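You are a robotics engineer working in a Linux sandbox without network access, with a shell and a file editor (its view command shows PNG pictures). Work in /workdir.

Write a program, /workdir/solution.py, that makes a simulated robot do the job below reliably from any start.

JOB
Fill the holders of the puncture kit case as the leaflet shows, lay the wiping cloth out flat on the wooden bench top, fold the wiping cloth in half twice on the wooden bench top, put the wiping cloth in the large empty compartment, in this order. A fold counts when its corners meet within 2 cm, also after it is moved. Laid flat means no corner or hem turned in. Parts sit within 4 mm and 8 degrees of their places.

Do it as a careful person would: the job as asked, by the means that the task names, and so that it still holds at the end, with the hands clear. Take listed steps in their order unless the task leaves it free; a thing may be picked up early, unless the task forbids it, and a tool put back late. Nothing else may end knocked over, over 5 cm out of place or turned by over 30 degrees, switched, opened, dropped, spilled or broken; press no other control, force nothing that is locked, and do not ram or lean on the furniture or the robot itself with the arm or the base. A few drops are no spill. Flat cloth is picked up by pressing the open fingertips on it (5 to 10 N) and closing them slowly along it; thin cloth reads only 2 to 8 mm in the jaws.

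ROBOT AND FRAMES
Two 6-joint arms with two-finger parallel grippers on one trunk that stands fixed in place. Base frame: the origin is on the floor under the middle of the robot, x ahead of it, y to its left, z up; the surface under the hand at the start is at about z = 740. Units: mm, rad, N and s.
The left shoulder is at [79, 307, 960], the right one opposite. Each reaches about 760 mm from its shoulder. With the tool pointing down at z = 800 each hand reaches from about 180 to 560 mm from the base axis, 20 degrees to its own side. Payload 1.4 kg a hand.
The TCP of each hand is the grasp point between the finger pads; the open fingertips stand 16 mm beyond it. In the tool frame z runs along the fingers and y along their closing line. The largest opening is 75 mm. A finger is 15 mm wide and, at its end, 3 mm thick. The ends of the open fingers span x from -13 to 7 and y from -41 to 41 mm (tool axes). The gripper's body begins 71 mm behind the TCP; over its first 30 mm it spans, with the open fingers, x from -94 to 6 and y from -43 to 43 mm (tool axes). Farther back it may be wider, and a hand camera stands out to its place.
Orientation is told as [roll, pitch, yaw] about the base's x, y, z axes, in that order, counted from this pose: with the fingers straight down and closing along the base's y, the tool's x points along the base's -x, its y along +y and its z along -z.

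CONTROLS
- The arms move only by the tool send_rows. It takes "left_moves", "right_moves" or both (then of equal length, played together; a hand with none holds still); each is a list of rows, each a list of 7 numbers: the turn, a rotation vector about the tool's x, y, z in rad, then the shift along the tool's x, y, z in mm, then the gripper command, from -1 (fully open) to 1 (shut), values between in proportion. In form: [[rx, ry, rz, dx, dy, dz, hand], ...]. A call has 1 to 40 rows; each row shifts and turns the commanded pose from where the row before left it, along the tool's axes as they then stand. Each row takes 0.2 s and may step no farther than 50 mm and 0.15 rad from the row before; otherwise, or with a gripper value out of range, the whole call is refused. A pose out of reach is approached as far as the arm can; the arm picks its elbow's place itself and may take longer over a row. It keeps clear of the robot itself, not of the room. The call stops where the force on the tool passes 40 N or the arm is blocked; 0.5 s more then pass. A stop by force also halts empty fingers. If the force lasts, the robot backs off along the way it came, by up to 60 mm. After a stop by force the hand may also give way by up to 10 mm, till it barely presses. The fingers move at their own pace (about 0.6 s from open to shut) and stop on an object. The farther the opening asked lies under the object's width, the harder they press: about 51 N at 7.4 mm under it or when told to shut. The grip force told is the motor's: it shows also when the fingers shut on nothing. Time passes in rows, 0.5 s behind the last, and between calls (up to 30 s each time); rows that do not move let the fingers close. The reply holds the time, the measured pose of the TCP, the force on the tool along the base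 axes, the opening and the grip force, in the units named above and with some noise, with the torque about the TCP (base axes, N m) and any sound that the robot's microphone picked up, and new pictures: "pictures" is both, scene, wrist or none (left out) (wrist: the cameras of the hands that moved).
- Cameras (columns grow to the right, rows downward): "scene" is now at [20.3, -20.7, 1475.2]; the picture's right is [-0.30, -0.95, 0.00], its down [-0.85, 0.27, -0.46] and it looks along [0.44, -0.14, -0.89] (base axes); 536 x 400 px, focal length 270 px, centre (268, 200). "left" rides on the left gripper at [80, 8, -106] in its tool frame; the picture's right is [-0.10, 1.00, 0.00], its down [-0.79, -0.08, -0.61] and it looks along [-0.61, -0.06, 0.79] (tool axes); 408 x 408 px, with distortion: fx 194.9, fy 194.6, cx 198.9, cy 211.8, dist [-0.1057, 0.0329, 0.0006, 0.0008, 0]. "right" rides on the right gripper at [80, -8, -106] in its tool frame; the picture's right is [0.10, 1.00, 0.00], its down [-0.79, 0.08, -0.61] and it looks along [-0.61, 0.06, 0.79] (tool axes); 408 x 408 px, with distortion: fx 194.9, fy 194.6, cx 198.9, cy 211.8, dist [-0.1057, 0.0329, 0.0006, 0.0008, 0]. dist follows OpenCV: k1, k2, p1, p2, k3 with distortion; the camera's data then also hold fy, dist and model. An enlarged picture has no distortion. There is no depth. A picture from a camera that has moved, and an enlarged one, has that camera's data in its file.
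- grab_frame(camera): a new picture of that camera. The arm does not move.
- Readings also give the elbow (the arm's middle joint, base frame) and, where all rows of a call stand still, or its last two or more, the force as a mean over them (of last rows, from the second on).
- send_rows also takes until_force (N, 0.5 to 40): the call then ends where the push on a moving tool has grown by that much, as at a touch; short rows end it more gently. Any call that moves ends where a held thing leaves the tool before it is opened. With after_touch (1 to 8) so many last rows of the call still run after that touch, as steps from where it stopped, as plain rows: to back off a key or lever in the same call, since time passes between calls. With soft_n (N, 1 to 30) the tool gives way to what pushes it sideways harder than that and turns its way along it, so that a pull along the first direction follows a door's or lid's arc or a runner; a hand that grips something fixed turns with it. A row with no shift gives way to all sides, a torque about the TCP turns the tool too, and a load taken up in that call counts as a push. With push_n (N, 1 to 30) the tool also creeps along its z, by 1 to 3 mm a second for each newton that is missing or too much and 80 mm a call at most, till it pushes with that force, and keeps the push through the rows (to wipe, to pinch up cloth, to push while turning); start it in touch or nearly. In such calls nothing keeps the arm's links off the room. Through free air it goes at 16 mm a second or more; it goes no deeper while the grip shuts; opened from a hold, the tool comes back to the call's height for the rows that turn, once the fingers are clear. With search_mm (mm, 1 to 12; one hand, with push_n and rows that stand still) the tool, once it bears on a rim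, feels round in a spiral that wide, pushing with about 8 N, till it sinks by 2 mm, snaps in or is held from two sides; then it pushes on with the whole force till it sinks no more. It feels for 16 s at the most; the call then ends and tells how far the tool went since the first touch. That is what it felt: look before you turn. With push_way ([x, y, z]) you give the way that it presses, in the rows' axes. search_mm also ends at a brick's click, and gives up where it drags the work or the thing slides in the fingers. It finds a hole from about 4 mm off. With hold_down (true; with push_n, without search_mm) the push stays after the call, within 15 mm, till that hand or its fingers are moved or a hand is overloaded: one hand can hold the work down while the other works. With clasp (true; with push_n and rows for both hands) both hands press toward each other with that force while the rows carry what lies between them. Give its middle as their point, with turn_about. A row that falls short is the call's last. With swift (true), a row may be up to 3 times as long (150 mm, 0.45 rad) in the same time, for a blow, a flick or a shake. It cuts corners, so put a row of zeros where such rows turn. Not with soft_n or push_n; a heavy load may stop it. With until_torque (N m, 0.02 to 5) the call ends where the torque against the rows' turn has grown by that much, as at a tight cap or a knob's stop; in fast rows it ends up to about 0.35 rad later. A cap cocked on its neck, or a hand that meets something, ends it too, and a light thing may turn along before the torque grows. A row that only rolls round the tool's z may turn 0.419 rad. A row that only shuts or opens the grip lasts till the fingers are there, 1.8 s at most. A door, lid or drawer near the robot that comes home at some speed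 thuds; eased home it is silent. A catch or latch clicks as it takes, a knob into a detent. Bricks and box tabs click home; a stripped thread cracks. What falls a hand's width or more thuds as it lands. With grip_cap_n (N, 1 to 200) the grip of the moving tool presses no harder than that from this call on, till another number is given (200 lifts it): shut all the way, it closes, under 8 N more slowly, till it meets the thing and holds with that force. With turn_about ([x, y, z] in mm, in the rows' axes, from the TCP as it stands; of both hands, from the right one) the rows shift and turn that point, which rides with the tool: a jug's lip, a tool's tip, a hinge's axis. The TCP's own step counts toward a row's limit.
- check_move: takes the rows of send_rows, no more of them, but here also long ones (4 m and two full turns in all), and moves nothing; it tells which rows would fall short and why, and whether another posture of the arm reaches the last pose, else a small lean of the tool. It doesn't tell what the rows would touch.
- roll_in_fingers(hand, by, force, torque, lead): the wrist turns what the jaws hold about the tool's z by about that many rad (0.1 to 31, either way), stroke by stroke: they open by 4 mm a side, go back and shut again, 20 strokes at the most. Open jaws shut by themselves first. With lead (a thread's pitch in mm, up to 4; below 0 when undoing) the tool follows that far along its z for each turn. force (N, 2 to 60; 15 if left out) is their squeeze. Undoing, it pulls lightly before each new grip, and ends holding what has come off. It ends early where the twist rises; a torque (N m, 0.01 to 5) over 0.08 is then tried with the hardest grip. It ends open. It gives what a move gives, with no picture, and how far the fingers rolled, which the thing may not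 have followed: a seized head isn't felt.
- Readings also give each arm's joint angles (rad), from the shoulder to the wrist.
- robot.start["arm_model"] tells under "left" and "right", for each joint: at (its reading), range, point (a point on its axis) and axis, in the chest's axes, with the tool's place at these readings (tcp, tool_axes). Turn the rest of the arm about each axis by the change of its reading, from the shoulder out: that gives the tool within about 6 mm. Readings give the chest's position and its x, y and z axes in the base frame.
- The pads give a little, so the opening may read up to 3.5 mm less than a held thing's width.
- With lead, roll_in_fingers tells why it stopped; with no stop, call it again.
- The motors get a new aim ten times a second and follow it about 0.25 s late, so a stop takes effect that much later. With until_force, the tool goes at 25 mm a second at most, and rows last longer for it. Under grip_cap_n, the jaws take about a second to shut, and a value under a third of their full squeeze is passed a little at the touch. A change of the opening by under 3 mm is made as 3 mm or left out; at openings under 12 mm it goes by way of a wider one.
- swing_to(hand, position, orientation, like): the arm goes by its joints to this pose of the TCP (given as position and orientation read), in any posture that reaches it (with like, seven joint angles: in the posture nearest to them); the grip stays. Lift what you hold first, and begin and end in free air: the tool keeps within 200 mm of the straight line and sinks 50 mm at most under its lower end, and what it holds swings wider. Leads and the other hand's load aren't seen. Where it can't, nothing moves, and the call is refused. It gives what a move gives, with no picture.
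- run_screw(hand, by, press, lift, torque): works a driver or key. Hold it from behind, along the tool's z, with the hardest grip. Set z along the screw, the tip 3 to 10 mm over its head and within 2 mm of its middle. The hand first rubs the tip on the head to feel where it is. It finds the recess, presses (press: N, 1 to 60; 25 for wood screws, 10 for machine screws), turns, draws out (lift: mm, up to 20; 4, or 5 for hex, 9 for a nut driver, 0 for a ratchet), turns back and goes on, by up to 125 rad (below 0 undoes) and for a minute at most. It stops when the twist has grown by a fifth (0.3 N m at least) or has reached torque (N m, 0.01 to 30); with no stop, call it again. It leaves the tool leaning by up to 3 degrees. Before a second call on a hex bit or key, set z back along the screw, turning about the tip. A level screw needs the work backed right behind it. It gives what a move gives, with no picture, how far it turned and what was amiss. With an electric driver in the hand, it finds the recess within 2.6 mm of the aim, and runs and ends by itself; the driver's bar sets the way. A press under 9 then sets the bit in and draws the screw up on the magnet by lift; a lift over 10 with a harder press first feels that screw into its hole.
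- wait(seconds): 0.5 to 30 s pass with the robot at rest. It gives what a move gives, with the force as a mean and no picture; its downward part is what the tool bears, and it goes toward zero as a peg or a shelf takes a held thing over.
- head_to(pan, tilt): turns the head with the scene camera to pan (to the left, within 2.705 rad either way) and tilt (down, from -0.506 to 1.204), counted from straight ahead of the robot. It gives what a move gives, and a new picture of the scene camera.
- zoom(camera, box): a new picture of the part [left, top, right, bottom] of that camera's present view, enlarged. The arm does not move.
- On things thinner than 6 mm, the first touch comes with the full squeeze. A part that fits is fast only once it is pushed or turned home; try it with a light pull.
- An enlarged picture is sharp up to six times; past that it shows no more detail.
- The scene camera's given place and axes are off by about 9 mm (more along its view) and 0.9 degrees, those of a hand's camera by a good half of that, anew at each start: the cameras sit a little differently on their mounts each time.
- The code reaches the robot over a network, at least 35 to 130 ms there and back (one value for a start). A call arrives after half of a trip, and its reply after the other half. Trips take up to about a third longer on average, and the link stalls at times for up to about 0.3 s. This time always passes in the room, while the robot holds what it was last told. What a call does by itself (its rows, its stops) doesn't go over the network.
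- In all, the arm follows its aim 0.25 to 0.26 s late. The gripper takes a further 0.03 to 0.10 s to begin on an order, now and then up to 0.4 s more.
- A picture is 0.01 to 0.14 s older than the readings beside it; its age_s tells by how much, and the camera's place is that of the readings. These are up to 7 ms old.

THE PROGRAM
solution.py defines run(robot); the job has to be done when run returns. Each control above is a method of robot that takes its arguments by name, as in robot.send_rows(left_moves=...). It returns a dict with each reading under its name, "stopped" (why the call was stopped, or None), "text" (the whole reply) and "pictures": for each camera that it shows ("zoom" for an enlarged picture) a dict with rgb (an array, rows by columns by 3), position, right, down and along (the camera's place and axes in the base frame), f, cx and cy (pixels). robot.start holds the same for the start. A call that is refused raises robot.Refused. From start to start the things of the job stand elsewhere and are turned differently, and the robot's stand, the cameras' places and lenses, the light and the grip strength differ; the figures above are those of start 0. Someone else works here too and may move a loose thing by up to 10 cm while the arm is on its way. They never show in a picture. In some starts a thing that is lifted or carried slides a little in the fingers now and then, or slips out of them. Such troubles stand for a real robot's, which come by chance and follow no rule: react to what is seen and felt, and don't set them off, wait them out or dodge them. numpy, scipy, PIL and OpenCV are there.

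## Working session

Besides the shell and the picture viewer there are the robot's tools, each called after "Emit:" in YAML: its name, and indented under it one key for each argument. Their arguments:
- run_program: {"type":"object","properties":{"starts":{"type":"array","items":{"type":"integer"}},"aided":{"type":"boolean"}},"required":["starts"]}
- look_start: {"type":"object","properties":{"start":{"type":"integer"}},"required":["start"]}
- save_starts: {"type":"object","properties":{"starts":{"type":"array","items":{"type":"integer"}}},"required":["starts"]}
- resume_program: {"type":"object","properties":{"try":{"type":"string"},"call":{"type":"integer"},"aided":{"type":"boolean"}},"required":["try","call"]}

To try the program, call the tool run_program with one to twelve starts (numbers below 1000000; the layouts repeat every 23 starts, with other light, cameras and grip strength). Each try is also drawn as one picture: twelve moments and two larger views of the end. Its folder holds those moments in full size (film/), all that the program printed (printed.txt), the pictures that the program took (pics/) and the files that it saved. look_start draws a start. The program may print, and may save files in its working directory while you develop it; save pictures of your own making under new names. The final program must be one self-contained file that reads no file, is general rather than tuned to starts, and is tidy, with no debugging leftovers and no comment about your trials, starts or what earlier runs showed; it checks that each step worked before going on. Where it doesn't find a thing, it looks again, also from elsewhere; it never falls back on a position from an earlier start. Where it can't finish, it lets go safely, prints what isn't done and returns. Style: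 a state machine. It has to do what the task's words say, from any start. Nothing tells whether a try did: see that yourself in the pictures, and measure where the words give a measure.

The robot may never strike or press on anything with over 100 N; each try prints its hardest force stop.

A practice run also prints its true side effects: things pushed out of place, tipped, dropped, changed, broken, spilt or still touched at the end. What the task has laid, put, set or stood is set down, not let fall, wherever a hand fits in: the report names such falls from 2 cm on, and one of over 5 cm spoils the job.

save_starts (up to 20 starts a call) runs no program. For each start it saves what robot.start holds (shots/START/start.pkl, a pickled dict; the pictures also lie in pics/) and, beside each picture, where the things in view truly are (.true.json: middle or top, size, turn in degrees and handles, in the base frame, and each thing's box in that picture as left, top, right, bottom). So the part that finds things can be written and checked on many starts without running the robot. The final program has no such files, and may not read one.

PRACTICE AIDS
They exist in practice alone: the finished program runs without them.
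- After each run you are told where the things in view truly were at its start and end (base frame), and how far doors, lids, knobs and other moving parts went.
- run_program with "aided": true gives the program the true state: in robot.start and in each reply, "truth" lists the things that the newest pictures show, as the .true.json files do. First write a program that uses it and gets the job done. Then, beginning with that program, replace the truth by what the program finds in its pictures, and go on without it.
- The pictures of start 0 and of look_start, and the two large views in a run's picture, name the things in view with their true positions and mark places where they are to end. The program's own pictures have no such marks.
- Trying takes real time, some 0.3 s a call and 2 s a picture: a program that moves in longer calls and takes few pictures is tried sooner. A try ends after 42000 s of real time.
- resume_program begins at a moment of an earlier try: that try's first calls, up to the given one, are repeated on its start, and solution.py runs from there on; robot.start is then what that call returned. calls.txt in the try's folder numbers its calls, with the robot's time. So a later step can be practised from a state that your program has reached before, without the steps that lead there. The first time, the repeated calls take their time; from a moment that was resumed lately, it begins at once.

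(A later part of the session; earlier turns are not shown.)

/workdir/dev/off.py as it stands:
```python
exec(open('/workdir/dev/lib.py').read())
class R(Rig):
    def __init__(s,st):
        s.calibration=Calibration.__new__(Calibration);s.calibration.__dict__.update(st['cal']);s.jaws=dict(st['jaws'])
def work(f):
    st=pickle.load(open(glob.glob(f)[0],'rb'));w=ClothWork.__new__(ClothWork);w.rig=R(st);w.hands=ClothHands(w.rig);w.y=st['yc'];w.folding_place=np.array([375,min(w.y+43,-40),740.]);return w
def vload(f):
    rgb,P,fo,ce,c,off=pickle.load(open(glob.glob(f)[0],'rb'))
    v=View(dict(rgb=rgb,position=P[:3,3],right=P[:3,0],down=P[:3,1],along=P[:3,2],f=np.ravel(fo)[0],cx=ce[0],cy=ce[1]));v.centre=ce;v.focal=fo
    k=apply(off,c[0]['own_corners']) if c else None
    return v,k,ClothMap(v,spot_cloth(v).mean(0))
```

```bash
cd /workdir && cat src/83_filler.py
```

```text
class Filler:
    """Finds the parts and seats them in their holders."""
    SQUEEZE, LOOSE, PRESS = 25.0, 12.0, 2.8

    def __init__(self, rig, bench):
        self.rig, self.bench, self.layout = rig, bench, Layout(rig.calibration)
        self.seated = set()  # of (kind, number of the holder)
        self.attempts = Counter()
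        self.doubted = []  # parts that were seen but could not be picked
        self.holder = self.part = self.grasp = None

    # Looking

    def survey(self):
        """Measure the case, the parts, the board and the cloth with the scene camera."""
        rig, layout = self.rig, self.layout
        rig.park(*HANDS)
        self.bench.check_case()
        covered = spot_cloth(rig.turn_head(*HEAD_POSES[0]))
        layout.cloth = np.zeros((0, 3)) if covered is None else covered
        case = layout.case()[:3, 3]
        views = [rig.zoom_on([370, case[1] + aside, BENCH_Z], 215) for aside in (330, 20)] + [self.bench.view_holders()]
        layout.parts = self._parts_in(views)
        loose = [part.place for part in layout.parts if outside(layout.case(), CASE_HALF, part.place) > 0]
        near = np.mean(loose or [[320, case[1] + 280, 0]], 0) if layout.board is None else layout.board[:3, 3]
        board = spot_board(views[0], near)
        if board is not None:
            moved = layout.board is None or np.linalg.norm(board[:3, 3] - near) > 6
            layout.board = board
            if moved:
                layout.parts = self._parts_in(views)
        if layout.board is None:
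            raise Setback("the parts board was not found")
        seen = self._see_case(views[2], layout.case())
        layout.parts += [Part(holder[0], layout.seat(*holder)) for holder in self.seated if not self._part_in(holder)]
        self.seated = {holder for holder in self.seated
                       if self._sits(views[2], seen, holder, 4.2) or self._sits_from_close(holder)}
        trace("survey", [(p.kind.name[-3:], int(p.place[0]), int(p.place[1]), round(p.score, 2)) for p in layout.parts], board is None)

    def _parts_in(self, views, known=()):
        parts = []
        for kind in KINDS:
            own = [part for part in known if part.kind is kind]
            for part in sorted((p for view in views for p in self.layout.find(view, kind)), key=lambda p: -p.score):
                if all(np.linalg.norm(apply(p.pose, p.kind.cloud) - part.place, axis=1).min() > 0.35 * kind.width
                       for p in own + parts):
                    own.append(part)
            parts += sorted(own, key=lambda p: self._doubts(p) - p.score)[:len(kind.seats)]
        return parts

    def _doubts(self, part):
        return sum(p.kind is part.kind and np.linalg.norm(p.place - part.place) < 15 for p in self.doubted)

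    def _part_in(self, holder):
        seat = self.layout.seat(*holder)[:3, 3]
        return next((p for p in self.layout.parts if p.kind is holder[0] and np.linalg.norm(p.place - seat) < 16), None)

    def _sits(self, view, case, holder, limit):
        """Whether a part appears level and within so many mm of its seat; None if it cannot be made out."""
        kind, number = holder
        seat = case @ kind.seats[number]
        found = self.layout.find(view, kind, seat, 0.25 if holder in self.seated else 0.07)
        trace_fit("check", view, kind, found[0].pose if found else seat)
        if not found:
            trace("CHECK", kind.name, limit, "unseen", true_part(kind, number))
            return None
        T = found[0].pose
        askew = turned_about(seat, -kind.turn_onto(T, seat), seat[:3, 3])
        moves = apply(askew, kind.corners) - apply(seat, kind.corners)
        sight = unit(seat[:3, 3] - view.pose[:3, 3])
        shift, sway = (np.linalg.norm(np.cross(m, sight), axis=-1).max() for m in (T[:3, 3] - seat[:3, 3], moves))
        trace("CHECK", kind.name, limit, found[0].score, shift, sway, true_part(kind, number))
        if kind is KEY:  # its dark side can pass for a part of its top
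            shift *= 0.65
        if self.attempts[holder] < 3:
            sway *= {LEVER: 2.2, KEY: 1.6}.get(kind, 1)
        return bool(max(shift, sway) < limit)

    def _sits_from_close(self, holder):
        """A hand camera's verdict on a part that glare or shade may have hidden from the scene camera."""
        seat = self.layout.seat(*holder)
        _, hand, T = min(((cost + np.linalg.norm((T - seat)[:3, 3]) / 50, hand, T)
                          for cost, hand, T in self._vantages(seat[:3, 3])), key=by_first)
        view = self._view_from(hand, T, apply(seat, holder[0].corners), 45)
        return self._sits(view, self._see_case(view, self.layout.case()), holder, 4.2)

    def _other_views(self):
        """Views of what the deck hides from the scene camera, and of the rest of the bench."""
        rig, y = self.rig, self.layout.board[1, 3]
        for aside in (70, -70, 210, -210):
            hand = "left" if y + aside > -30 else "right"
            rig.park(other(hand))
            rig.jaws[hand] = 75.0
            rig.travel(hand, tool_pose([275, y + aside, 850], 0.0, -0.35), rest=1)
            yield rig.look(hand)
        rig.park(*HANDS)
        for pan, tilt in HEAD_POSES:
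            wide = rig.turn_head(pan, tilt)
            for corner in product((0, 0.275, 0.55), (0.1, 0.35)):
                yield rig.zoom("scene", np.r_[corner, np.add(corner, 0.45)] * np.tile(wide.size, 2))

    def empty(self):
        return [(kind, k) for kind in KINDS for k in range(len(kind.seats)) if (kind, k) not in self.seated]

    def choose(self):
        """Take on the next empty holder and a part for it; False if all are filled."""
        empty = self.empty()
        if not empty:
            return False
        kind, views = empty[0][0], self._other_views()
        for looks, view in enumerate(chain([None], views)):
            if view is not None:
                self.layout.parts = self._parts_in([view], self.layout.parts)
            placed = [self._part_in(holder) for holder in self.seated]
            free = [part for part in self.layout.parts if part.kind is kind and part not in placed]
            sure = [part for part in free if part.score > kind.doubtful and not self._doubts(part)]
            if sure and (looks >= 2 or self.seated or len(self.layout.parts) == len(empty)) or free and looks >= 4:
                break
        if not free:
            raise Setback(f"no {kind.name} was found")
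        pairs = product([holder for holder in empty if holder[0] is kind], sure or free)
        self.holder, self.part = min(pairs, key=lambda pair: self._awkwardness(*pair) + 4 * self._doubts(pair[1]))
        return True

    def _awkwardness(self, holder, part):
        if self._part_in(holder):
            return -1 if self._part_in(holder) is part else 9
        return np.linalg.norm(part.kind.turn_onto(part.pose, self.layout.seat(*holder)))

    def _planner(self):
        return Planner(self.rig, self.layout, self.part, self.layout.seat(*self.holder), self.holds())

    def _in_sight(self, hand, T):
        """A pose of a hand, moved ahead until the deck is out of its camera's way."""
        for _ in range(2):
            T = self.rig.leaned(hand, self.rig.off_deck(hand, shifted(T, EX * max(190 - apply(T, CAMERA)[0], 0))), 0.05)
        return T

    def _vantages(self, place):
        """Poses from which a hand's camera sees a place, each with its cost and its hand."""
        for hand, yaw, tilt in product(HANDS, np.radians(np.arange(0, 360, 20)), (0.15, 0.3, 0.45, 0.6)):
            T = self._in_sight(hand, tool_pose(place, yaw, tilt) @ pose(UPRIGHT, [-12, 0, -65]))
            yield tilt + 10 * max(0.25 - self.rig.margin(hand, T, 10), 0), hand, T

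    def _view_from(self, hand, T, points, margin):
        """An enlarged picture of some points, from about this pose of a hand."""
        rig, T = self.rig, self._in_sight(hand, T)
        while hand_clearance(T, 75.0, self.layout.clutter()) < 10:
            T = self._in_sight(hand, rig.raised(hand, T, T[2, 3] + 5))
        rig.park(other(hand))
        rig.jaws[hand] = 75.0
        rig.travel(hand, T, 835.0, rest=1)
        return rig.zoom_on(points, margin, hand)

    def _look_at_part(self, hand, T):
        """Measure the part anew from about this pose of a hand; gives the line of sight."""
        part = self.part
        view = self._view_from(hand, T, apply(part.pose, part.kind.corners), 28)
        found = self.layout.find(view, part.kind, part.pose)
        trace_fit("look", view, part.kind, found[0].pose if found else part.pose)
        least = part.kind.doubtful - 0.08 * (self._doubts(part) - 1)
        if not found or found[0].score < least + 0.1 * (np.linalg.norm(found[0].place - part.place) > 20):
            raise Setback(f"the {part.kind.name} is not where it was seen")
        trace("look", part.kind.name, found[0].score, found[0].place - part.place, part.kind.turn_onto(found[0].pose, part.pose), np.linalg.norm(part.kind.lean(found[0].pose)))
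        part.pose = found[0].pose
        return unit(part.place - view.pose[:3, 3])

    def _look_from_aside(self):
        """A lever shows only from the side which end is its tip."""
        part = self.part
        for _ in range(2):
            options = [(cost - 4 * min(abs(unit(part.place - apply(T, CAMERA)) @ part.pose[:3, 1]), 0.6), hand, T)
                       for cost, hand, T in self._vantages(part.place)]
            if abs(self._look_at_part(*min(options, key=by_first)[1:]) @ part.pose[:3, 1]) > 0.35:
                return

    # Picking

    def pick(self):
        """Grip the chosen part, lift it and see how it is held."""
        rig, part, grasp = self.rig, self.part, None
        self.doubted.append(copy(part))
        if part.kind is LEVER:
            self._look_from_aside()
        for _ in range(4):
            before, grasp = grasp, self._best_grasp(grasp)
            if before and before.hand == grasp.hand and self._change(before, grasp) < 1:
                break
            self._look_at_part(grasp.hand, shifted(grasp.tool, EZ * 35))
        hand, tool, width = grasp.hand, grasp.tool, np.ptp(apply(grasp.hold, part.kind.corners)[:, 1])
        trace("GRASP", part.kind.name, hand, grasp.cost, "yaw", heading(-tool[:3, 0]), "tilt", -tool[2, 0], "sway", tool[2, 1])
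        rig.jaws[hand] = width + np.clip(hand_clearance(tool, width, self.layout.clutter(part)), 7, 14)
        rig.go({hand: [rig.raised(hand, tool, rig.at(hand)[2, 3])]}, 80, rest=1)
        rig.go({hand: [rig.above(hand, tool, 25)]}, 80, rest=1)
        rig.ease(hand, shifted(tool, EZ * 5), 2.0, 12.0)
        rig.ease(hand, tool, 0.7, 3.0)
        rig.set_jaws(hand, 0.0, loaded=True, grip_cap_n=self.SQUEEZE)
        hold = inverse(rig.at(hand)) @ tool @ grasp.hold
        hold[1, 3] = 0
        if abs(hold[2, 1]) < 0.1:
            hold = turned_about(hold, turn_between(hold[:3, 1], EY * np.sign(hold[1, 1])), hold[:3, 3])
        self.grasp = grasp._replace(hold=hold)
        trace("gripped", rig.width(hand), width, rig.at(hand)[:3, 3] - tool[:3, 3])
        if not min(width, part.kind.width) - 6 < rig.width(hand) < width + 3.5:
            raise Setback(f"the {part.kind.name} was not gripped")
        self.doubted.pop()
        lifted = rig.above(hand, tool, 25)
        rig.go({hand: [lifted]}, 70)
        if apply(lifted, CAMERA)[0] < 185:
            self._carry(self._in_sight(hand, shifted(lifted, EZ * 25)), 0)

    @staticmethod
    def _change(before, grasp):
        return np.linalg.norm(step_between(before.tool, grasp.tool) / ([0.45] * 3 + [20] * 3))

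    def _best_grasp(self, before):
        """The best grasp, with a liking for the one chosen before."""
        grasps = self._planner().first_grasps()
        if not grasps:
            raise Setback(f"there is no way to grip the {self.part.kind.name}")
        if before:
            grasps.sort(key=lambda g: g.cost + 0.5 * min(self._change(before, g) + 2 * (g.hand != before.hand), 2))
        return grasps[0]

    def holds(self):
        return self.grasp is not None and self.rig.width(self.grasp.hand) > 6

    def _see_hold(self, margin=20):
        """Measure how the part sits in the fingers; gives the view."""
        rig, kind, (_, hand, _, hold) = self.rig, self.part.kind, self.grasp
        if not self.holds():
            raise Setback(f"the {kind.name} slipped from the fingers")
        tool = rig.at(hand)
        view = rig.zoom_on(apply(tool @ hold, kind.corners), margin, hand)
        to_part = np.kron(np.eye(2), hold[:3, :3].T)
        info = to_part @ spread_info([0.012, 0.012, 0.02], [1.2, 0.6, 0.8]) @ to_part.T
        fits = [fit_part(view, kind, tool @ hold, info, CLOSE[1:]), (tool @ hold, kind.doubtful + 0.05)]
        for turn, along, out in product((0, -0.35, 0.35), (0, -9, 9), (0, 7)):
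            slid = tool @ shifted(turned_about(hold, EY * turn, TIPS), [along, 0, out])
            T, score = fit_part(view, kind, slid, info / 60, CLOSE)
            fits.append((T, score - 0.12))
            if fits[0][1] > kind.doubtful + 0.12:
                break
        T, score = max(fits, key=itemgetter(1))
        trace("hold", score, fits[0][1], (inverse(tool) @ T)[:3, 3] - hold[:3, 3], np.linalg.norm(kind.turn_onto(T, tool @ hold)) * 57, rig.width(hand))
        trace_fit("hold", view, kind, T)
        self.grasp = self.grasp._replace(hold=inverse(tool) @ T)
        return view

    # Placing

    def _carry(self, tool, rise):
        """Bring the part so many mm over a pose of the hand, no higher than what lies on the way demands."""
        rig, (_, hand, _, hold) = self.rig, self.grasp
        target = rig.above(hand, tool, rise)
        things = np.r_[self.layout.clutter(self.part), self.layout.walls()]
        tree, load, start = cKDTree(things), apply(hold, self.part.kind.cloud), rig.at(hand)
        for height in np.arange(BENCH_Z + 50, BENCH_Z + 140, 10):
            ends = [rig.raised(hand, T, height) for T in (start, target)]
            path = ends[:1] + rig.route(hand, ends[1], 0.0, ends[0])
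            passed = [stepped(a, step_between(a, b) * share) for a, b in zip(path, path[1:])
                      for share in np.arange(8) / 7]
            if all(min(hand_clearance(T, rig.width(hand), things), tree.query(apply(T, load))[0].min()) > 12
                   for T in passed):
                break
        rig.go({hand: path + [target]}, 120, rest=1)

    def place(self):
        """Seat the held part, or else set it down where it can be gripped better."""
        self._see_hold()
        planner = self._planner()
        seating = planner.seating(self.grasp)
        ways = planner.detours([self.grasp._replace(cost=0)]) if seating.cost > 3 else []
        trace("PLACE", seating.cost, ways and ways[0][0])
        if ways and ways[0][0] < 1.5 * seating.cost:
            self._carry(ways[0][2].tool, 25)
            self._set_down(ways[0][2].tool)
        elif np.isfinite(seating.cost):
            self._carry(seating.tool, 30)
            self._seat(seating.tool)
        else:
            raise Setback(f"the {self.part.kind.name} cannot be placed as it is held")

    def _set_down(self, tool):
        hand = self.grasp.hand
        self.rig.move({hand: [shifted(tool, EZ * 5), pressing(hand, tool, 2.0)]}, 40, loaded=True)
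        self._release(12.0)

    def _release(self, play):
        rig, hand = self.rig, self.grasp.hand
        here = rig.at(hand)
        rig.move({hand: [here]}, 40, loaded=True)
        rig.work_jaws(max(rig.width(hand), self.part.kind.width) + play, {hand: here})
        self.grasp = None
        rig.move({hand: [rig.above(hand, here, rise) for rise in (15, 35)]}, 70, rest=1)

    def put_back(self):
        """Set down whatever part is held, where it was taken."""
        if self.holds():
            if np.linalg.norm(self.rig.at(self.grasp.hand)[:2, 3] - self.grasp.tool[:2, 3]) > 10:
                self._carry(self.grasp.tool, 25)
            self._set_down(self.grasp.tool)
        elif self.grasp is not None:
            self._release(12.0)

    def _without_parts(self, view):
        view = copy(view)
        view.clear = view.clear.copy()
        view.hide([apply(part.pose, part.kind.corners) for part in self.layout.parts], 2)
        return view

    def _see_case(self, view, guess):
        """The case's pose in a close view."""
        view = self._without_parts(view)
        T, _, share = fit_case_widely(view, guess, 0.015, enough=0.6)
        trace("case", share, step_between(guess, T) * [57, 57, 57, 1, 1, 1], level=2)
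        trace_case(view, T)
        return T if share > 0.3 else guess

    def _aim(self, case):
        """The case's pose as the hand's camera shows it, and the pose of the hand that seats the part."""
        view, (kind, number) = self._see_hold(45), self.holder
        tool = self.rig.at(self.grasp.hand)
        T = self.part.pose = tool @ self.grasp.hold
        case = self._see_case(view, case)
        seat = case @ kind.seats[number]
        axis = 2 if kind.is_round else 0
        aligned = turned_about(tool, turn_between(T[:3, axis], seat[:3, axis]), T[:3, 3])
        return case, shifted(aligned, seat[:3, 3] - T[:3, 3])

    def _seat(self, target):
        rig, hand, (kind, number) = self.rig, self.grasp.hand, self.holder
        known = self.layout.case()
        self.part.pose = rig.at(hand) @ self.grasp.hold
        view = self._without_parts(rig.look(hand))
        case = self.bench.sight_case(hand, view, least=0.35)
        if case is None:
            rig.calibration.move_case(known)
            case = self.bench.sight_case(hand, view, 0.06, 0.5)
        if case is None or np.linalg.norm((case @ inverse(known) @ target - target)[:3, 3]) > 25:
            raise Setback("the case is not where it was seen")
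        target = case @ inverse(known) @ target
        for vigour in (2.4, 3.2):
            rig.move({hand: [shifted(target, EZ * 13)]}, 60, rest=1)
            case, target = self._aim(case)
            entry = shifted(target, -2 * (kind is CARTRIDGE) * case[:3, 0])  # a round end finds its own way in
            rig.ease(hand, shifted(entry, EZ * 3), 0.5, 2.0)
            trace_seat(self, "over", case, target)
            rig.move({hand: [pressing(hand, entry, self.PRESS)]}, 30, rest=1, loaded=True)
            trace("SEAT", kind.name, int(vigour), rig.at(hand)[:3, 3] - target[:3, 3])
            trace_seat(self, "pressed", case, target)
            self._jiggle(hand, entry, vigour, -case[:3, 0])
            trace("SEARCHED", rig.at(hand)[:3, 3] - target[:3, 3])
            trace_seat(self, "stirred", case, target)
            off = rig.at(hand)[:3, 3] - target[:3, 3]
            if off[2] < 2.5 and np.linalg.norm(off[:2]) < 3.8:
                break
        self._release(6.0)
        rig.calibration.unsettle_case()
        self.attempts[self.holder] += 1
        self.part.pose = case @ kind.seats[number]
        view = self._look_back(hand, target)
        limit = min(3.1 + 0.4 * self.attempts[self.holder], 4.2)
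        if off[2] > 5.5 or self._sits(view, self._see_case(view, case), self.holder, limit) is False:
            raise Setback(f"the {kind.name} does not sit in its holder")
        self.seated.add(self.holder)

    def _jiggle(self, hand, tool, force, rearward):
        """Press the part down and work it to and fro, so that it slips off a holder's wall into its seat."""
        across = level(heading(tool[:3, 1]))
        along = np.cross(EZ, across) * np.sign(np.cross(EZ, across) @ rearward)
        path = []
        for step in range(1, 37):
            swell = force * min(0.6 + step / 40, 1, (36 - step) / 6)
            aside = swell * (along * np.sin(step * np.pi / 8) + 0.4 * across * np.sin(step * 1.3))
            turn = 0.015 * swell * (EZ * np.sin(step) + across * np.sin(step * 1.7))
            T = turned_about(pressing(hand, tool, self.PRESS, aside), turn, apply(tool, TIPS))
            path.append(self.rig.off_deck(hand, T, self.rig.width(hand), 5))
        squeeze = self.LOOSE if self.part.kind is LEVER else self.SQUEEZE  # a lever has to pivot in the fingers
        self.rig.move({hand: path}, 60, rest=1, loaded=True, grip_cap_n=squeeze)

    def _look_back(self, hand, tool):
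        """A view of the part that was let go at this pose of the hand."""
        rig = self.rig
        above = rig.raised(hand, tool, tool[2, 3] + 50 + 15 * (self.part.kind is GLUE))
        ahead = self._in_sight(hand, shifted(above, unit(above[:3, 0] * [-1, -1, 0]) * 35))
        rig.go({hand: [ahead if rig.margin(hand, ahead) > 0.05 else self._in_sight(hand, above)]})
        rig.set_jaws(hand, 75.0, 2)
        return rig.zoom_on(apply(self.part.pose, self.part.kind.corners), 45, hand)
```

```bash
cd /workdir && cat src/40_parts.py && cat src/90_machine.py
```

```text
# ----------------------------------------------------------------------------- the parts
# A part's frame lies in its middle. Round parts have z as their axis; the fingers close along y.

class Solid:
    """A convex piece of a part, of one colour."""

    def __init__(self, colour, points):
        self.colour, self.points = colour, np.asarray(points, float)
        self.middle = self.points.mean(0)
        self.planes = np.unique(np.round(ConvexHull(self.points).equations, 5), axis=0)

    def top(self, T):
        """The corners of its faces that look upward."""
        planes = self.planes[self.planes[:, :3] @ T[2, :3] > 0.4]
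        return self.points[(np.abs(self.points @ planes[:, :3].T + planes[:, 3]) < 0.01).any(1)]

    def blocks(self, points, eye):
        """Which points it hides from an eye."""
        rate = unit(eye - points) @ self.planes[:, :3].T + 1e-9
        crossing = -(points @ self.planes[:, :3].T + self.planes[:, 3] + 0.15) / rate
        return np.where(rate < 0, crossing, 0).max(1) < np.where(rate > 0, crossing, np.inf).min(1)


def lathed(colour, *profile):
    return Solid(colour, np.concatenate([circle(radius, z) for z, radius in profile]))


def slabs(colour, width, *sections):
    """A bar, piece by piece, from its sections: x, bottom, top."""
    return [Solid(colour, [[x, y * width / 2, z] for x, *ends in pair for z in ends for y in (-1, 1)])
            for pair in zip(sections, sections[1:])]


UPRIGHT, LYING = np.eye(3), rot(EY * np.pi / 2)


class Kind:
    """A kind of part: its shape, the ways it can rest, where it is gripped and where it belongs.

    The first solid has the colour by which it is found; the first stance is the one in its holder.
    The fingertips go `sink` below the first free one of the points `grips`.
    A fit that scores under `doubtful` is not believed.
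    """

    def __init__(self, name, solids, stances, holders, grips, sink, doubtful=0.45, is_round=True):
        self.name, self.solids, self.stances, self.is_round = name, solids, stances, is_round
        self.grips, self.sink, self.colour = np.array(grips, float), sink, solids[0].colour
        self.doubtful = doubtful
        self.corners = np.concatenate([solid.points for solid in solids])
        self.width = np.ptp(self.corners[:, 1])
        self.radius = np.linalg.norm(self.corners, axis=1).max()
        self.seats = [self.resting(stances[0], 0.0, [x, y, CASE_FLOOR]) for x, y in holders]
        cells = np.stack(np.meshgrid(*(np.linspace(-h, h, int(h / 3) + 2) for h in self.corners.max(0))), -1)
        cells = cells.reshape(-1, 3)
        inside = [(cells @ s.planes[:, :3].T + s.planes[:, 3]).max(1) < 1 for s in solids]
        self.cloud = cells[np.any(inside, 0)]

    def resting(self, stance, yaw, ground):
        return pose(rot(EZ * yaw) @ stance, ground - EZ * (self.corners @ stance[2]).min())

    def spins_freely(self, R):
        return self.is_round and abs(R[2, 2]) > 0.7

    def lean(self, T, stance=None):
        """The least turn that takes a pose into a stance, by default the one in the holder."""
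        stance = self.stances[0] if stance is None else stance
        if self.is_round and not self.spins_freely(stance):
            return turn_between(T[:3, 2], level(heading(T[:3, 2])))
        return turn_between(T[:3, :3] @ stance[2], EZ)

    def turn_onto(self, T, seat):
        """The least turn that makes a pose lie like a seat."""
        return turn_between(T[:3, 2], seat[:3, 2]) if self.is_round else rotvec(seat[:3, :3] @ T[:3, :3].T)

    def variants(self, T):
        """The poses that look the same and have their y about level."""
        if not self.is_round:
            return [T]
        start = -np.arctan2(T[2, 1], -T[2, 0])
        spun = [T @ pose(rot(EZ * (start + a)), 0) for a in np.radians(np.arange(0, 360, 15))]
        return [S for S in spun if abs(S[2, 1]) < 0.14]


LEVER = Kind("tyre lever",
             slabs("yellow", 17.3, (-52, -5, 3), (-40, -6, 6), (22, -6, 6), (39, -6, -1), (51, -4, -2.2)),
             [UPRIGHT, rot(EX * np.pi / 2), rot(-EX * np.pi / 2)],
             [(SLOT_X, slot[0]) for slot in SLOTS[:2]], np.outer((0, -7, 7), EX), 2.5,
             doubtful=0.68, is_round=False)
CARTRIDGE = Kind("gas cartridge",
                 [lathed("green", (-24.5, 11.1), (8.2, 11.1)),
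                  lathed("pale", (-43, 0.5), (-42.2, 4.2), (-39.8, 7.8), (-36.2, 10.2), (-32, 11), (-24.5, 11)),
                  lathed("pale", (8.2, 11), (16.8, 11), (21.7, 9), (30, 4.4)), lathed("pale", (30, 4.4), (43, 4.5))],
                 [LYING], [(SLOT_X, slot[0]) for slot in SLOTS[2:]], np.outer((-2, -8, 5), EZ), 5.5)
TIN = Kind("patch tin", [lathed("red", (3, 23), (10, 23), (11, 22)), lathed(None, (-11, 22.5), (3, 22.5))],
           [UPRIGHT], [(RING_X, RINGS[0][0])], [(0, 0, 0)], 1.0)
KEY = Kind("spoke key", [lathed("grey", (-8, 15.9), (8, 15.9))],
           [UPRIGHT, LYING], [(RING_X, RINGS[1][0])], [(0, 0, 0)], -0.5)
GLUE = Kind("glue bottle",
            [lathed("orange", (-19.5, 13.2), (2, 13.2)), lathed("orange", (14.4, 7.8), (26, 7.8)),
             lathed("pale", (-26, 12), (-25, 13), (-19.5, 13)), lathed("pale", (2, 13), (7.8, 13), (14.4, 6.6))],
            [UPRIGHT, LYING], [(RING_X, RINGS[2][0])], [(0, 0, -3)], 8.0)
KINDS = (LEVER, CARTRIDGE, TIN, KEY, GLUE)  # in the leaflet's order


def showing(view, kind, T):
    """The corners of what shows of each solid.

    The key's sides mirror the case, and a lever's are often lost in their own shade.
    """
    whole = {solid: solid.points for solid in kind.solids if solid.colour}
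    if kind not in (LEVER, KEY):
        return whole
    tops = {solid: solid.top(T) for solid in kind.solids}
    if kind is KEY:
        around = view.project(T[:3, 3] + circle(25, 0))
        return tops if (sample(view.blueness, around) > 0.08).mean() > 0.3 else whole
    body, top = (view.cover([apply(T, p) for p in shape.values()]) & (view.clear > 0) for shape in (whole, tops))
    if not top.any() or not (body & ~top).any():
        return whole
    return whole if np.median(view.light[body & ~top]) > 0.35 * np.median(view.light[top]) else tops


def patches(view, shapes, T, border=9.0):
    """Where each colour of a part appears, and the background around it."""
    eye = apply(inverse(T), view.pose[:3, 3])
    masks, taken = {}, view.clear == 0
    for solid in sorted(shapes, key=lambda s: abs(s.middle[2] - eye[2])):
        own = view.cover([apply(T, shapes[solid])])
        masks[solid.colour] = masks.get(solid.colour, False) | own & ~taken
        taken = taken | own
    return masks, view.cover([apply(T, p) for p in shapes.values()], int(border * view.scale_at(T[:3, 3]))) & ~taken


def likeness(view, kind, T):
    """How well the colours in a view agree with a part at a pose, from 0 to 1."""
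    masks, around = patches(view, showing(view, kind, T), T)
    around &= ~view.cover([apply(T, solid.points) for solid in kind.solids])
    near = np.any([around, *masks.values()], 0)
    overlaps = [(own & view.colours[c]).sum() / ((own | near & view.colours[c]).sum() + 30)
                for c, own in masks.items()]
    return np.mean(overlaps) * min(2.5 * (view.colours["ground"][around].sum() + 1) / (around.sum() + 1), 1)


def part_edges(view, kind, T, reach):
    """The outlines of a part's colours, which are told from their surroundings as they now appear."""
    shapes = showing(view, kind, T)
    masks, around = patches(view, shapes, T)
    near = np.any([around, *masks.values()], 0)
    eye, offsets = apply(inverse(T), view.pose[:3, 3]), np.arange(-reach - 1, reach + 1.2, 0.5)
    belongs, edges = {}, []
    for colour, own in masks.items():
        inside, outside = (ndimage.gaussian_filter(
            np.bincount(view.shades[m], minlength=4096).reshape(16, 16, 16) / (m.sum() + 1), 0.5).ravel()
            for m in (own, near & ~own))
        odds = (inside / (inside + outside + 1e-5)).astype(np.float32)
        belongs[colour] = 0.7 * odds[view.shades] + np.float32(0.3) * view.colours[colour]
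        if kind is KEY:  # bridge the slots in its rim
            bridge = disc(int(2.8 * view.scale_at(T[:3, 3])))
            belongs[colour] = cv2.morphologyEx(belongs[colour], cv2.MORPH_CLOSE, bridge)
    for solid in shapes:
        points, pixels, normals = outline(view, T, shapes[solid])
        keep = view.shows(pixels) & (sample(masks[solid.colour].astype(np.uint8), pixels + 2 * normals) == 0)
        for neighbour in kind.solids:
            keep &= ~neighbour.blocks(points, eye)
        keep &= (kind is not TIN) | (points[:, 2] > 7)  # its lid fades into its mirroring side
        points, pixels, normals = points[keep], pixels[keep], normals[keep]
        fall = sum(-np.sign(d) * profiles(belongs[solid.colour], pixels, normals, offsets + d) for d in (-4, -2, 2, 4))
        before, after = (profiles(view.smooth, pixels, normals, offsets + d) for d in (-1, 1))
        sharpness = np.linalg.norm(after - before, axis=-1) ** 0.3 * (1 - 0.004 * np.abs(offsets))
        found, height = peaks(np.clip(fall, 0, 1.2) * sharpness, offsets)
        edges.append(Edges(view, points, normals, pixels + normals * found[:, None], np.clip(height / 2 - 0.4, 0, 1)))
    return edges


def lid_ring(view, T, reach):
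    """The white line that is printed round the tin's lid."""
    points, pixels, normals = outline(view, T, circle(18.0, 11, 64))
    points, pixels, normals = (a[view.shows(pixels)] for a in (points, pixels, normals))
    offsets, gap = np.arange(-reach - 1, reach + 1.2, 0.5), 1.2 * view.scale_at(T[:3, 3]) + 1
    inner, line, outer = (profiles(view.smooth[..., 1], pixels, normals, offsets + d) for d in (-gap, 0, gap))
    found, height = peaks(line - (inner + outer) / 2 - np.abs(inner - outer) / 4, offsets)
    return [Edges(view, points, normals, pixels + normals * found[:, None], np.clip(height / 10 - 0.5, 0, 1))]


WIDE, CLOSE = (14, 9, 6, 4, 2.5, 1.5, 1.2), (7, 4, 3, 2, 1.2, 1)


def fit_part(view, kind, guess, prior_info, reaches=WIDE):
    """A part's pose in a view, and how well it fits, from 0 to 1. The reaches are in mm."""
    T, scale = guess, view.scale_at(guess[:3, 3])
    for reach in reaches:
        by_ring, reach = kind is TIN and reach < 7, max(reach * scale, 2.0)
        edges = lid_ring(view, T, reach) if by_ring else part_edges(view, kind, T, reach)
        T, _ = solve_pose(T, edges, guess, 12 * prior_info / max(reach / 3, 1) ** 2, reach / 3, not by_ring)
    good, sought = agreement(T, edges, max(0.45 * scale, 1.0), 0.4 * scale)
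    return T, np.sqrt(good / max(sought, 20) * likeness(view, kind, T))


def resting_info(T, slant, height):
    """What is known of a part that rests on something: about its slant and its height."""
    to_part = np.kron(np.eye(2), T[:3, :3].T)
    return to_part @ spread_info([slant, slant, 1.0], [30, 30, height]) @ to_part.T


def blobs(view, kind, z):
    """The middles, as pixels, of patches that have a kind's colour and could be of its size."""
    scale = view.scale_at(view.on_level(view.centre, z))
    coloured, width = view.colours[kind.colour] & (view.clear > 0), kind.width * scale
    found = []
    for closing, opening in ((width / 9, width / 7), (0, width / 3.5)):
        mask = morph(ndimage.binary_fill_holes(morph(coloured, cv2.MORPH_CLOSE, closing)), cv2.MORPH_OPEN, opening)
        for ring in cv2.findContours(mask.astype(np.uint8), cv2.RETR_EXTERNAL, cv2.CHAIN_APPROX_SIMPLE)[0]:
            middle, sides, _ = cv2.minAreaRect(view.on_level(ring[:, 0], z)[:, :2].astype(np.float32))
            new = all(np.linalg.norm(place[:2] - middle) > 7 for place in found)
            whole = (ring > 0).all() and (ring < view.size - 1).all()
            if new and whole and 0.3 * kind.width < min(sides) and 0.42 * kind.radius < max(sides) < 3.2 * kind.radius:
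                found.append(at_height(middle, z))
    return [view.project(place) for place in found]


def guesses(view, kind, pixel, ground):
    """The few resting poses that best explain a patch of a kind's colour."""
    poses = []
    for stance in kind.stances:
        tried = []
        for middle in [s.middle for s in kind.solids if s.colour == kind.colour] if kind.is_round else kind.grips[:1]:
            for yaw in np.radians([0] if kind.spins_freely(stance) else np.arange(0, 360, 10)):
                T = kind.resting(stance, yaw, 0 * EZ)
                anchor = apply(T, middle)
                height = ground(T[:3, 3] + view.on_level(pixel, BENCH_Z + 5 + anchor[2]) - anchor)
                T = shifted(T, view.on_level(pixel, height + anchor[2]) - anchor)
                tried.append((likeness(view, kind, T), yaw, T))
        best = max(tried, key=by_first)
        poses += [best] + sorted((t for t in tried if np.cos(t[1] - best[1]) < 0), key=by_first)[-1:]
    return [T for score, _, T in poses if score > max(0.7 * max(poses, key=by_first)[0], 0.15)]


class Job:
    """The state machine. A state is a method that does a step, checks it and gives the next state, or None."""
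    STEPS = ("filling the holders", "laying the cloth flat", "the first fold", "the second fold", "stowing the cloth")
    SETBACKS = 12  # that a state may have
    VISITS = {"spread": 60, "reopen": 3, "fold_twice": 12, "stow": 12, "check_stow": 8, "survey": 70}

    def __init__(self, robot):
        self.rig = Rig(robot)
        self.bench = Bench(self.rig)
        self.filler = Filler(self.rig, self.bench)
        self.cloth = None
        self.home = None  # of the case, while it is slid away from there
        self.uncalibrated = list(HANDS)
        self.done = 0  # of the steps
        self.visits, self.setbacks = Counter(), Counter()

    def run(self, state=None):
        state = state or self.find_case
        while state is not None and self._within_patience(state.__name__):
            trace_state(self, state)
            self.visits[state.__name__] += 1
            try:
                state = state()
            except (Setback, self.rig.robot.Refused) as setback:
                trace("SETBACK", setback)
                print(f"Setback in {state.__name__}: {setback}")
                self.setbacks[state.__name__] += 1
                self._let_go()
                state = {self.calibrate: self.find_case, self.pick: self.survey, self.place: self.survey,
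                         self.fold_once: self.spread, self.fold_twice: self.inspect, self.stow: self.check_stow,
                         self.free_cloth: self.inspect}.get(state, state)
        self._let_go(*HANDS)
        trace_end(self)
        self._report()

    def _within_patience(self, name):
        return self.setbacks[name] <= self.SETBACKS and self.visits[name] < self.VISITS.get(name, np.inf)

    def _let_go(self, *parked):
        """Set down whatever is held, and park some hands."""
        for _ in range(3):
            with suppress(Setback, self.rig.robot.Refused):
                self.filler.put_back()
                if self.cloth:
                    self.cloth.hands.set_down(self.cloth.point(370, -100, 0))
                self.rig.park(*parked)
                return

    def _report(self):
        undone = list(self.STEPS[self.done:])
        if self.done and self.filler.empty():
            undone.insert(0, self.STEPS[0])
        if self.home is not None:
            undone.append("sliding the case back to its place")
        print("Not done: " + "; ".join(undone) + "." if undone else "The kit is packed.")

    def _slide(self, goal):
        if self.home is None:
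            self.home = self.rig.calibration.case()
        self.bench.slide_case(goal)

    def _slide_aside(self, room):
        case = self.rig.calibration.case()
        self._slide(pose(case[:3, :3], [400, self.cloth.y - room - 150 * abs(case[1, 0]), BENCH_Z]))

    # The states

    def find_case(self):
        self.rig.park(*HANDS)
        self.bench.find_case()
        self.bench.sight_case("scene", self.bench.view_holders())
        return self.calibrate

    def calibrate(self):
        while self.uncalibrated:
            self.bench.calibrate(self.uncalibrated[0])
            self.rig.park(self.uncalibrated.pop(0))
        return self.survey

    def survey(self):
        """See which holders are filled: before each part, before the cloth, and at the very end."""
        self.filler.survey()
        if not self.filler.choose():
            self.done = max(self.done, 1)
            return self.make_room if self.done == 1 else None if self.home is None else self.restore
        case = self.rig.calibration.case()
        lack = 265 - apply(case, [[RING_X, y, 0] for y, _ in RINGS])[:, 0].min()
        if lack > 35:  # the holders are too close to the robot for a hand to get at them
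            self._slide(shifted(case, EX * lack))
            return self.survey
        return self.pick

    def pick(self):
        self.filler.pick()
        return self.place

    def place(self):
        self.filler.place()
        return self.survey

    def make_room(self):
        """Slide the case out of the only part of the bench that both hands reach."""
        self.cloth = ClothWork(self.rig, self.filler.layout.board)
        self._slide_aside(380)
        return self.spread

    def spread(self):
        self.done = 2 if self.cloth.spread() else 1
        return self.fold_once if self.done == 2 else self.spread

    def fold_once(self):
        self.cloth.fold_once()
        return self.inspect

    def fold_twice(self):
        self.cloth.fold_twice()
        return self.inspect

    def inspect(self):
        """See whether the cloth has the folds that it should have by now."""
        folds = self.cloth.look().folds
        if not folds or folds + 2 < self.done:
            return self.reopen
        self.done = folds + 2
        return self.fold_twice if folds == 1 else self.stow

    def reopen(self):
        self.done = 1
        self._let_go()
        self.cloth.begin(-1)
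        return self.spread

    def stow(self):
        self.bench.refind_case("right")
        self.cloth.stow()
        return self.check_stow

    def check_stow(self):
        """See that the cloth lies within the compartment."""
        view = self.bench.view_from_above("right", COMPARTMENT_X)
        case = self.bench.resight_case("right", view)
        overhang = self.cloth.overhang(view, self.rig.calibration.case() if case is None else case)
        if overhang is None:
            return self.free_cloth
        if overhang > 10 + 2 * self.visits["check_stow"]:
            return self.stow
        self.done = 5
        return self.restore

    def free_cloth(self):
        """The cloth was lost on its way, maybe on the case's wall: slide the case from under it."""
        self._slide_aside(470)
        return self.inspect

    def restore(self):
        self.bench.slide_case(self.home)
        self.home = None
        return self.survey


def run(robot):
    Job(robot).run()
```

```bash
cd /workdir && ls runs/128_start173 && head -c 1500 runs/128_start173/calls.txt && wc -l runs/128_start173/calls.txt && ls runs/128_start173/pics | grep png | tr '\n' ' ' | head -c 3500; cat dev/jo.py | head -40; cat dev/mont.py
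```

```text
calls.txt
film
film.png
pics
printed.txt
solution.py
1 0.1 s grab_frame
2 0.2 s grab_frame
3 0.3 s grab_frame
4 2.3 s send_rows
5 4.2 s send_rows
6 5.4 s head_to
7 5.5 s grab_frame
8 5.9 s zoom
9 6.1 s zoom
10 9.6 s send_rows
11 9.7 s grab_frame
12 11.7 s send_rows
13 11.8 s grab_frame
14 13.9 s send_rows
15 14.0 s grab_frame
16 16.7 s send_rows
17 16.8 s grab_frame
18 18.6 s send_rows
19 18.7 s grab_frame
20 20.8 s send_rows
21 20.9 s grab_frame
22 23.0 s send_rows
23 23.1 s grab_frame
24 27.7 s send_rows
25 29.7 s send_rows
26 29.9 s grab_frame
27 31.9 s send_rows
28 32.0 s grab_frame
29 33.9 s send_rows
30 34.0 s grab_frame
31 37.0 s send_rows
32 37.1 s grab_frame
33 39.6 s send_rows
34 39.7 s grab_frame
35 41.8 s send_rows
36 41.9 s grab_frame
37 44.0 s send_rows
38 44.1 s grab_frame
39 46.9 s send_rows
40 47.0 s zoom
41 48.2 s head_to
42 48.3 s grab_frame
43 48.5 s zoom
44 48.6 s zoom
45 48.7 s zoom
46 61.9 s send_rows
47 62.0 s zoom
48 66.2 s send_rows
49 66.3 s zoom
50 68.3 s send_rows
51 69.3 s send_rows
52 70.5 s send_rows
53 71.6 s send_rows
54 72.6 s send_rows
55 73.6 s send_rows
56 75.6 s send_rows
57 76.6 s send_rows
58 76.7 s zoom
59 81.1 s send_rows
60 81.2 s grab_frame
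61 82.5 s send_rows
62 82.6 s zoom
63 83.7 s send_rows
64 84.8 s send_rows
65 85.8 s send_rows
66 86.8 s send_rows
67 87.8 s send_rows
68 88.8 s send_rows
69 89.8 s send_rows
70 90.8 s send_rows
71 91.9 s send_rows
72 93.3 s send_rows
73 101.4 s send_rows
74 102.4 s send_rows
75 104.4 s send_rows
76 106.0 s send_rows
77 107.0 s send_rows
78 108.5 593 runs/128_start173/calls.txt
000_left.png 000_right.png 000_scene.png 001_scene.png 002_left.png 003_right.png 006_scene.png 007_scene.png 008_zoom.png 009_zoom.png 011_left.png 014_left.png 016_left.png 018_left.png 021_left.png 023_left.png 026_left.png 030_right.png 032_right.png 034_right.png 037_right.png 039_right.png 041_right.png 044_right.png 046_zoom.png 047_scene.png 048_scene.png 049_zoom.png 050_zoom.png 051_zoom.png 054_zoom.png 056_zoom.png 067_zoom.png 070_left.png 072_zoom.png 093_zoom.png 096_zoom.png 097_scene.png 098_scene.png 099_zoom.png 100_zoom.png 101_zoom.png 104_zoom.png 108_zoom.png 130_zoom.png 133_right.png 135_zoom.png 162_zoom.png 164_zoom.png 165_scene.png 166_scene.png 167_zoom.png 168_zoom.png 169_zoom.png 173_zoom.png 188_zoom.png 190_right.png 192_zoom.png 217_zoom.png 219_zoom.png 220_scene.png 221_scene.png 222_zoom.png 223_zoom.png 224_zoom.png 226_zoom.png 239_zoom.png 242_right.png 244_zoom.png 269_zoom.png 272_zoom.png 273_scene.png 274_scene.png 275_zoom.png 276_zoom.png 277_zoom.png 279_zoom.png 292_zoom.png 294_right.png 296_zoom.png 318_zoom.png 320_zoom.png 321_scene.png 322_scene.png 323_zoom.png 324_zoom.png 325_zoom.png 327_zoom.png 339_zoom.png 341_right.png 343_zoom.png 362_zoom.png 364_zoom.png 365_scene.png 366_scene.png 367_zoom.png 368_zoom.png 369_zoom.png 371_zoom.png 383_zoom.png 390_zoom.png 391_scene.png 392_scene.png 393_zoom.png 394_zoom.png 395_zoom.png 397_zoom.png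 408_zoom.png 415_zoom.png 416_scene.png 417_scene.png 418_zoom.png 419_zoom.png 420_zoom.png 422_zoom.png 440_zoom.png 442_right.png 444_zoom.png 465_zoom.png 467_zoom.png 468_scene.png 469_scene.png 470_zoom.png 471_zoom.png 472_zoom.png 474_right.png 481_right.png 483_scene.png 484_scene.png 485_zoom.png 489_left.png 497_scene.png 498_scene.png 499_zoom.png 502_right.png 512_scene.png 513_scene.png 514_zoom.png 517_right.png 524_scene.png 525_scene.png 526_zoom.png 531_left.png 532_right.png 542_scene.png 543_scene.png 544_zoom.png 547_right.png 554_scene.png 555_scene.png 556_zoom.png 557_scene.png 558_scene.png 559_zoom.png 563_left.png 564_right.png 578_scene.png 579_scene.png 580_zoom.png 581_scene.png 582_scene.png 583_zoom.png 586_right.png 592_scene.png 593_scene.png 594_zoom.png 596_right.png 598_scene.png 599_scene.png 600_zoom.png 603_right.png 611_zoom.png 617_right.png 620_right.png 628_right.png 630_zoom.png 631_scene.png 632_scene.png 633_zoom.png 634_zoom.png 635_zoom.png exec(open('dev/off.py').read())
def jload(f):
    u=_U(open(f,'rb'));u.robot=None;job,n,d=u.load();_DBG.update(d);return job
import json
def picview(job,f,cam):
    p=json.load(open(f[:-4]+'.json'));p['rgb']=cv2.imread(f)[...,::-1].copy()
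    for k in ('position','right','down','along'): p[k]=np.array(p[k])
    v=View(p);v.pose=job.rig.calibration.camera(cam,v.told);return v
def after(d,pat,n): return sorted((int(f.split('/')[-1].split('_')[0]),f) for f in glob.glob(d+'/'+pat) if int(f.split('/')[-1].split('_')[0])>=n)
def callpics(d):
    c=[int(l.split()[0]) for l in open(d+'/calls.txt') if l.split()[-1] in('grab_frame','zoom','head_to')]
    p=[f for _,f in after(d,'pics/*.png',1)]
    return list(zip(c,p)),len(c)-len(p)
import sys,cv2,numpy as np,glob
# mont.py size cols crop files...
size,cols=int(sys.argv[1]),int(sys.argv[2]);crop=eval(sys.argv[3]);ims=[]
for f in sys.argv[4:]:
    im=cv2.imread(f)
    if crop: im=im[crop[1]:crop[3],crop[0]:crop[2]]
    im=cv2.resize(im,(size,size),interpolation=cv2.INTER_CUBIC)
    t=f.split('start')[-1].replace('/pics','')[:-4]
    cv2.putText(im,t,(3,14),0,0.45,(0,0,0),3);cv2.putText(im,t,(3,14),0,0.45,(0,255,255),1);ims.append(im)
while len(ims)%cols: ims.append(0*ims[0])
cv2.imwrite('tmp/m.png',np.vstack([np.hstack(ims[i:i+cols]) for i in range(0,len(ims),cols)]))
```

```bash
cd /workdir && d=runs/128_start173/pics; python3 dev/mont.py 330 5 None $(for n in 325 327 339 343 362 364 369 371 383 390 395 397 408 415 420 422 444 467 472 635; do echo $d/${n}_zoom.png; done)
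```

```text
(no output)
```

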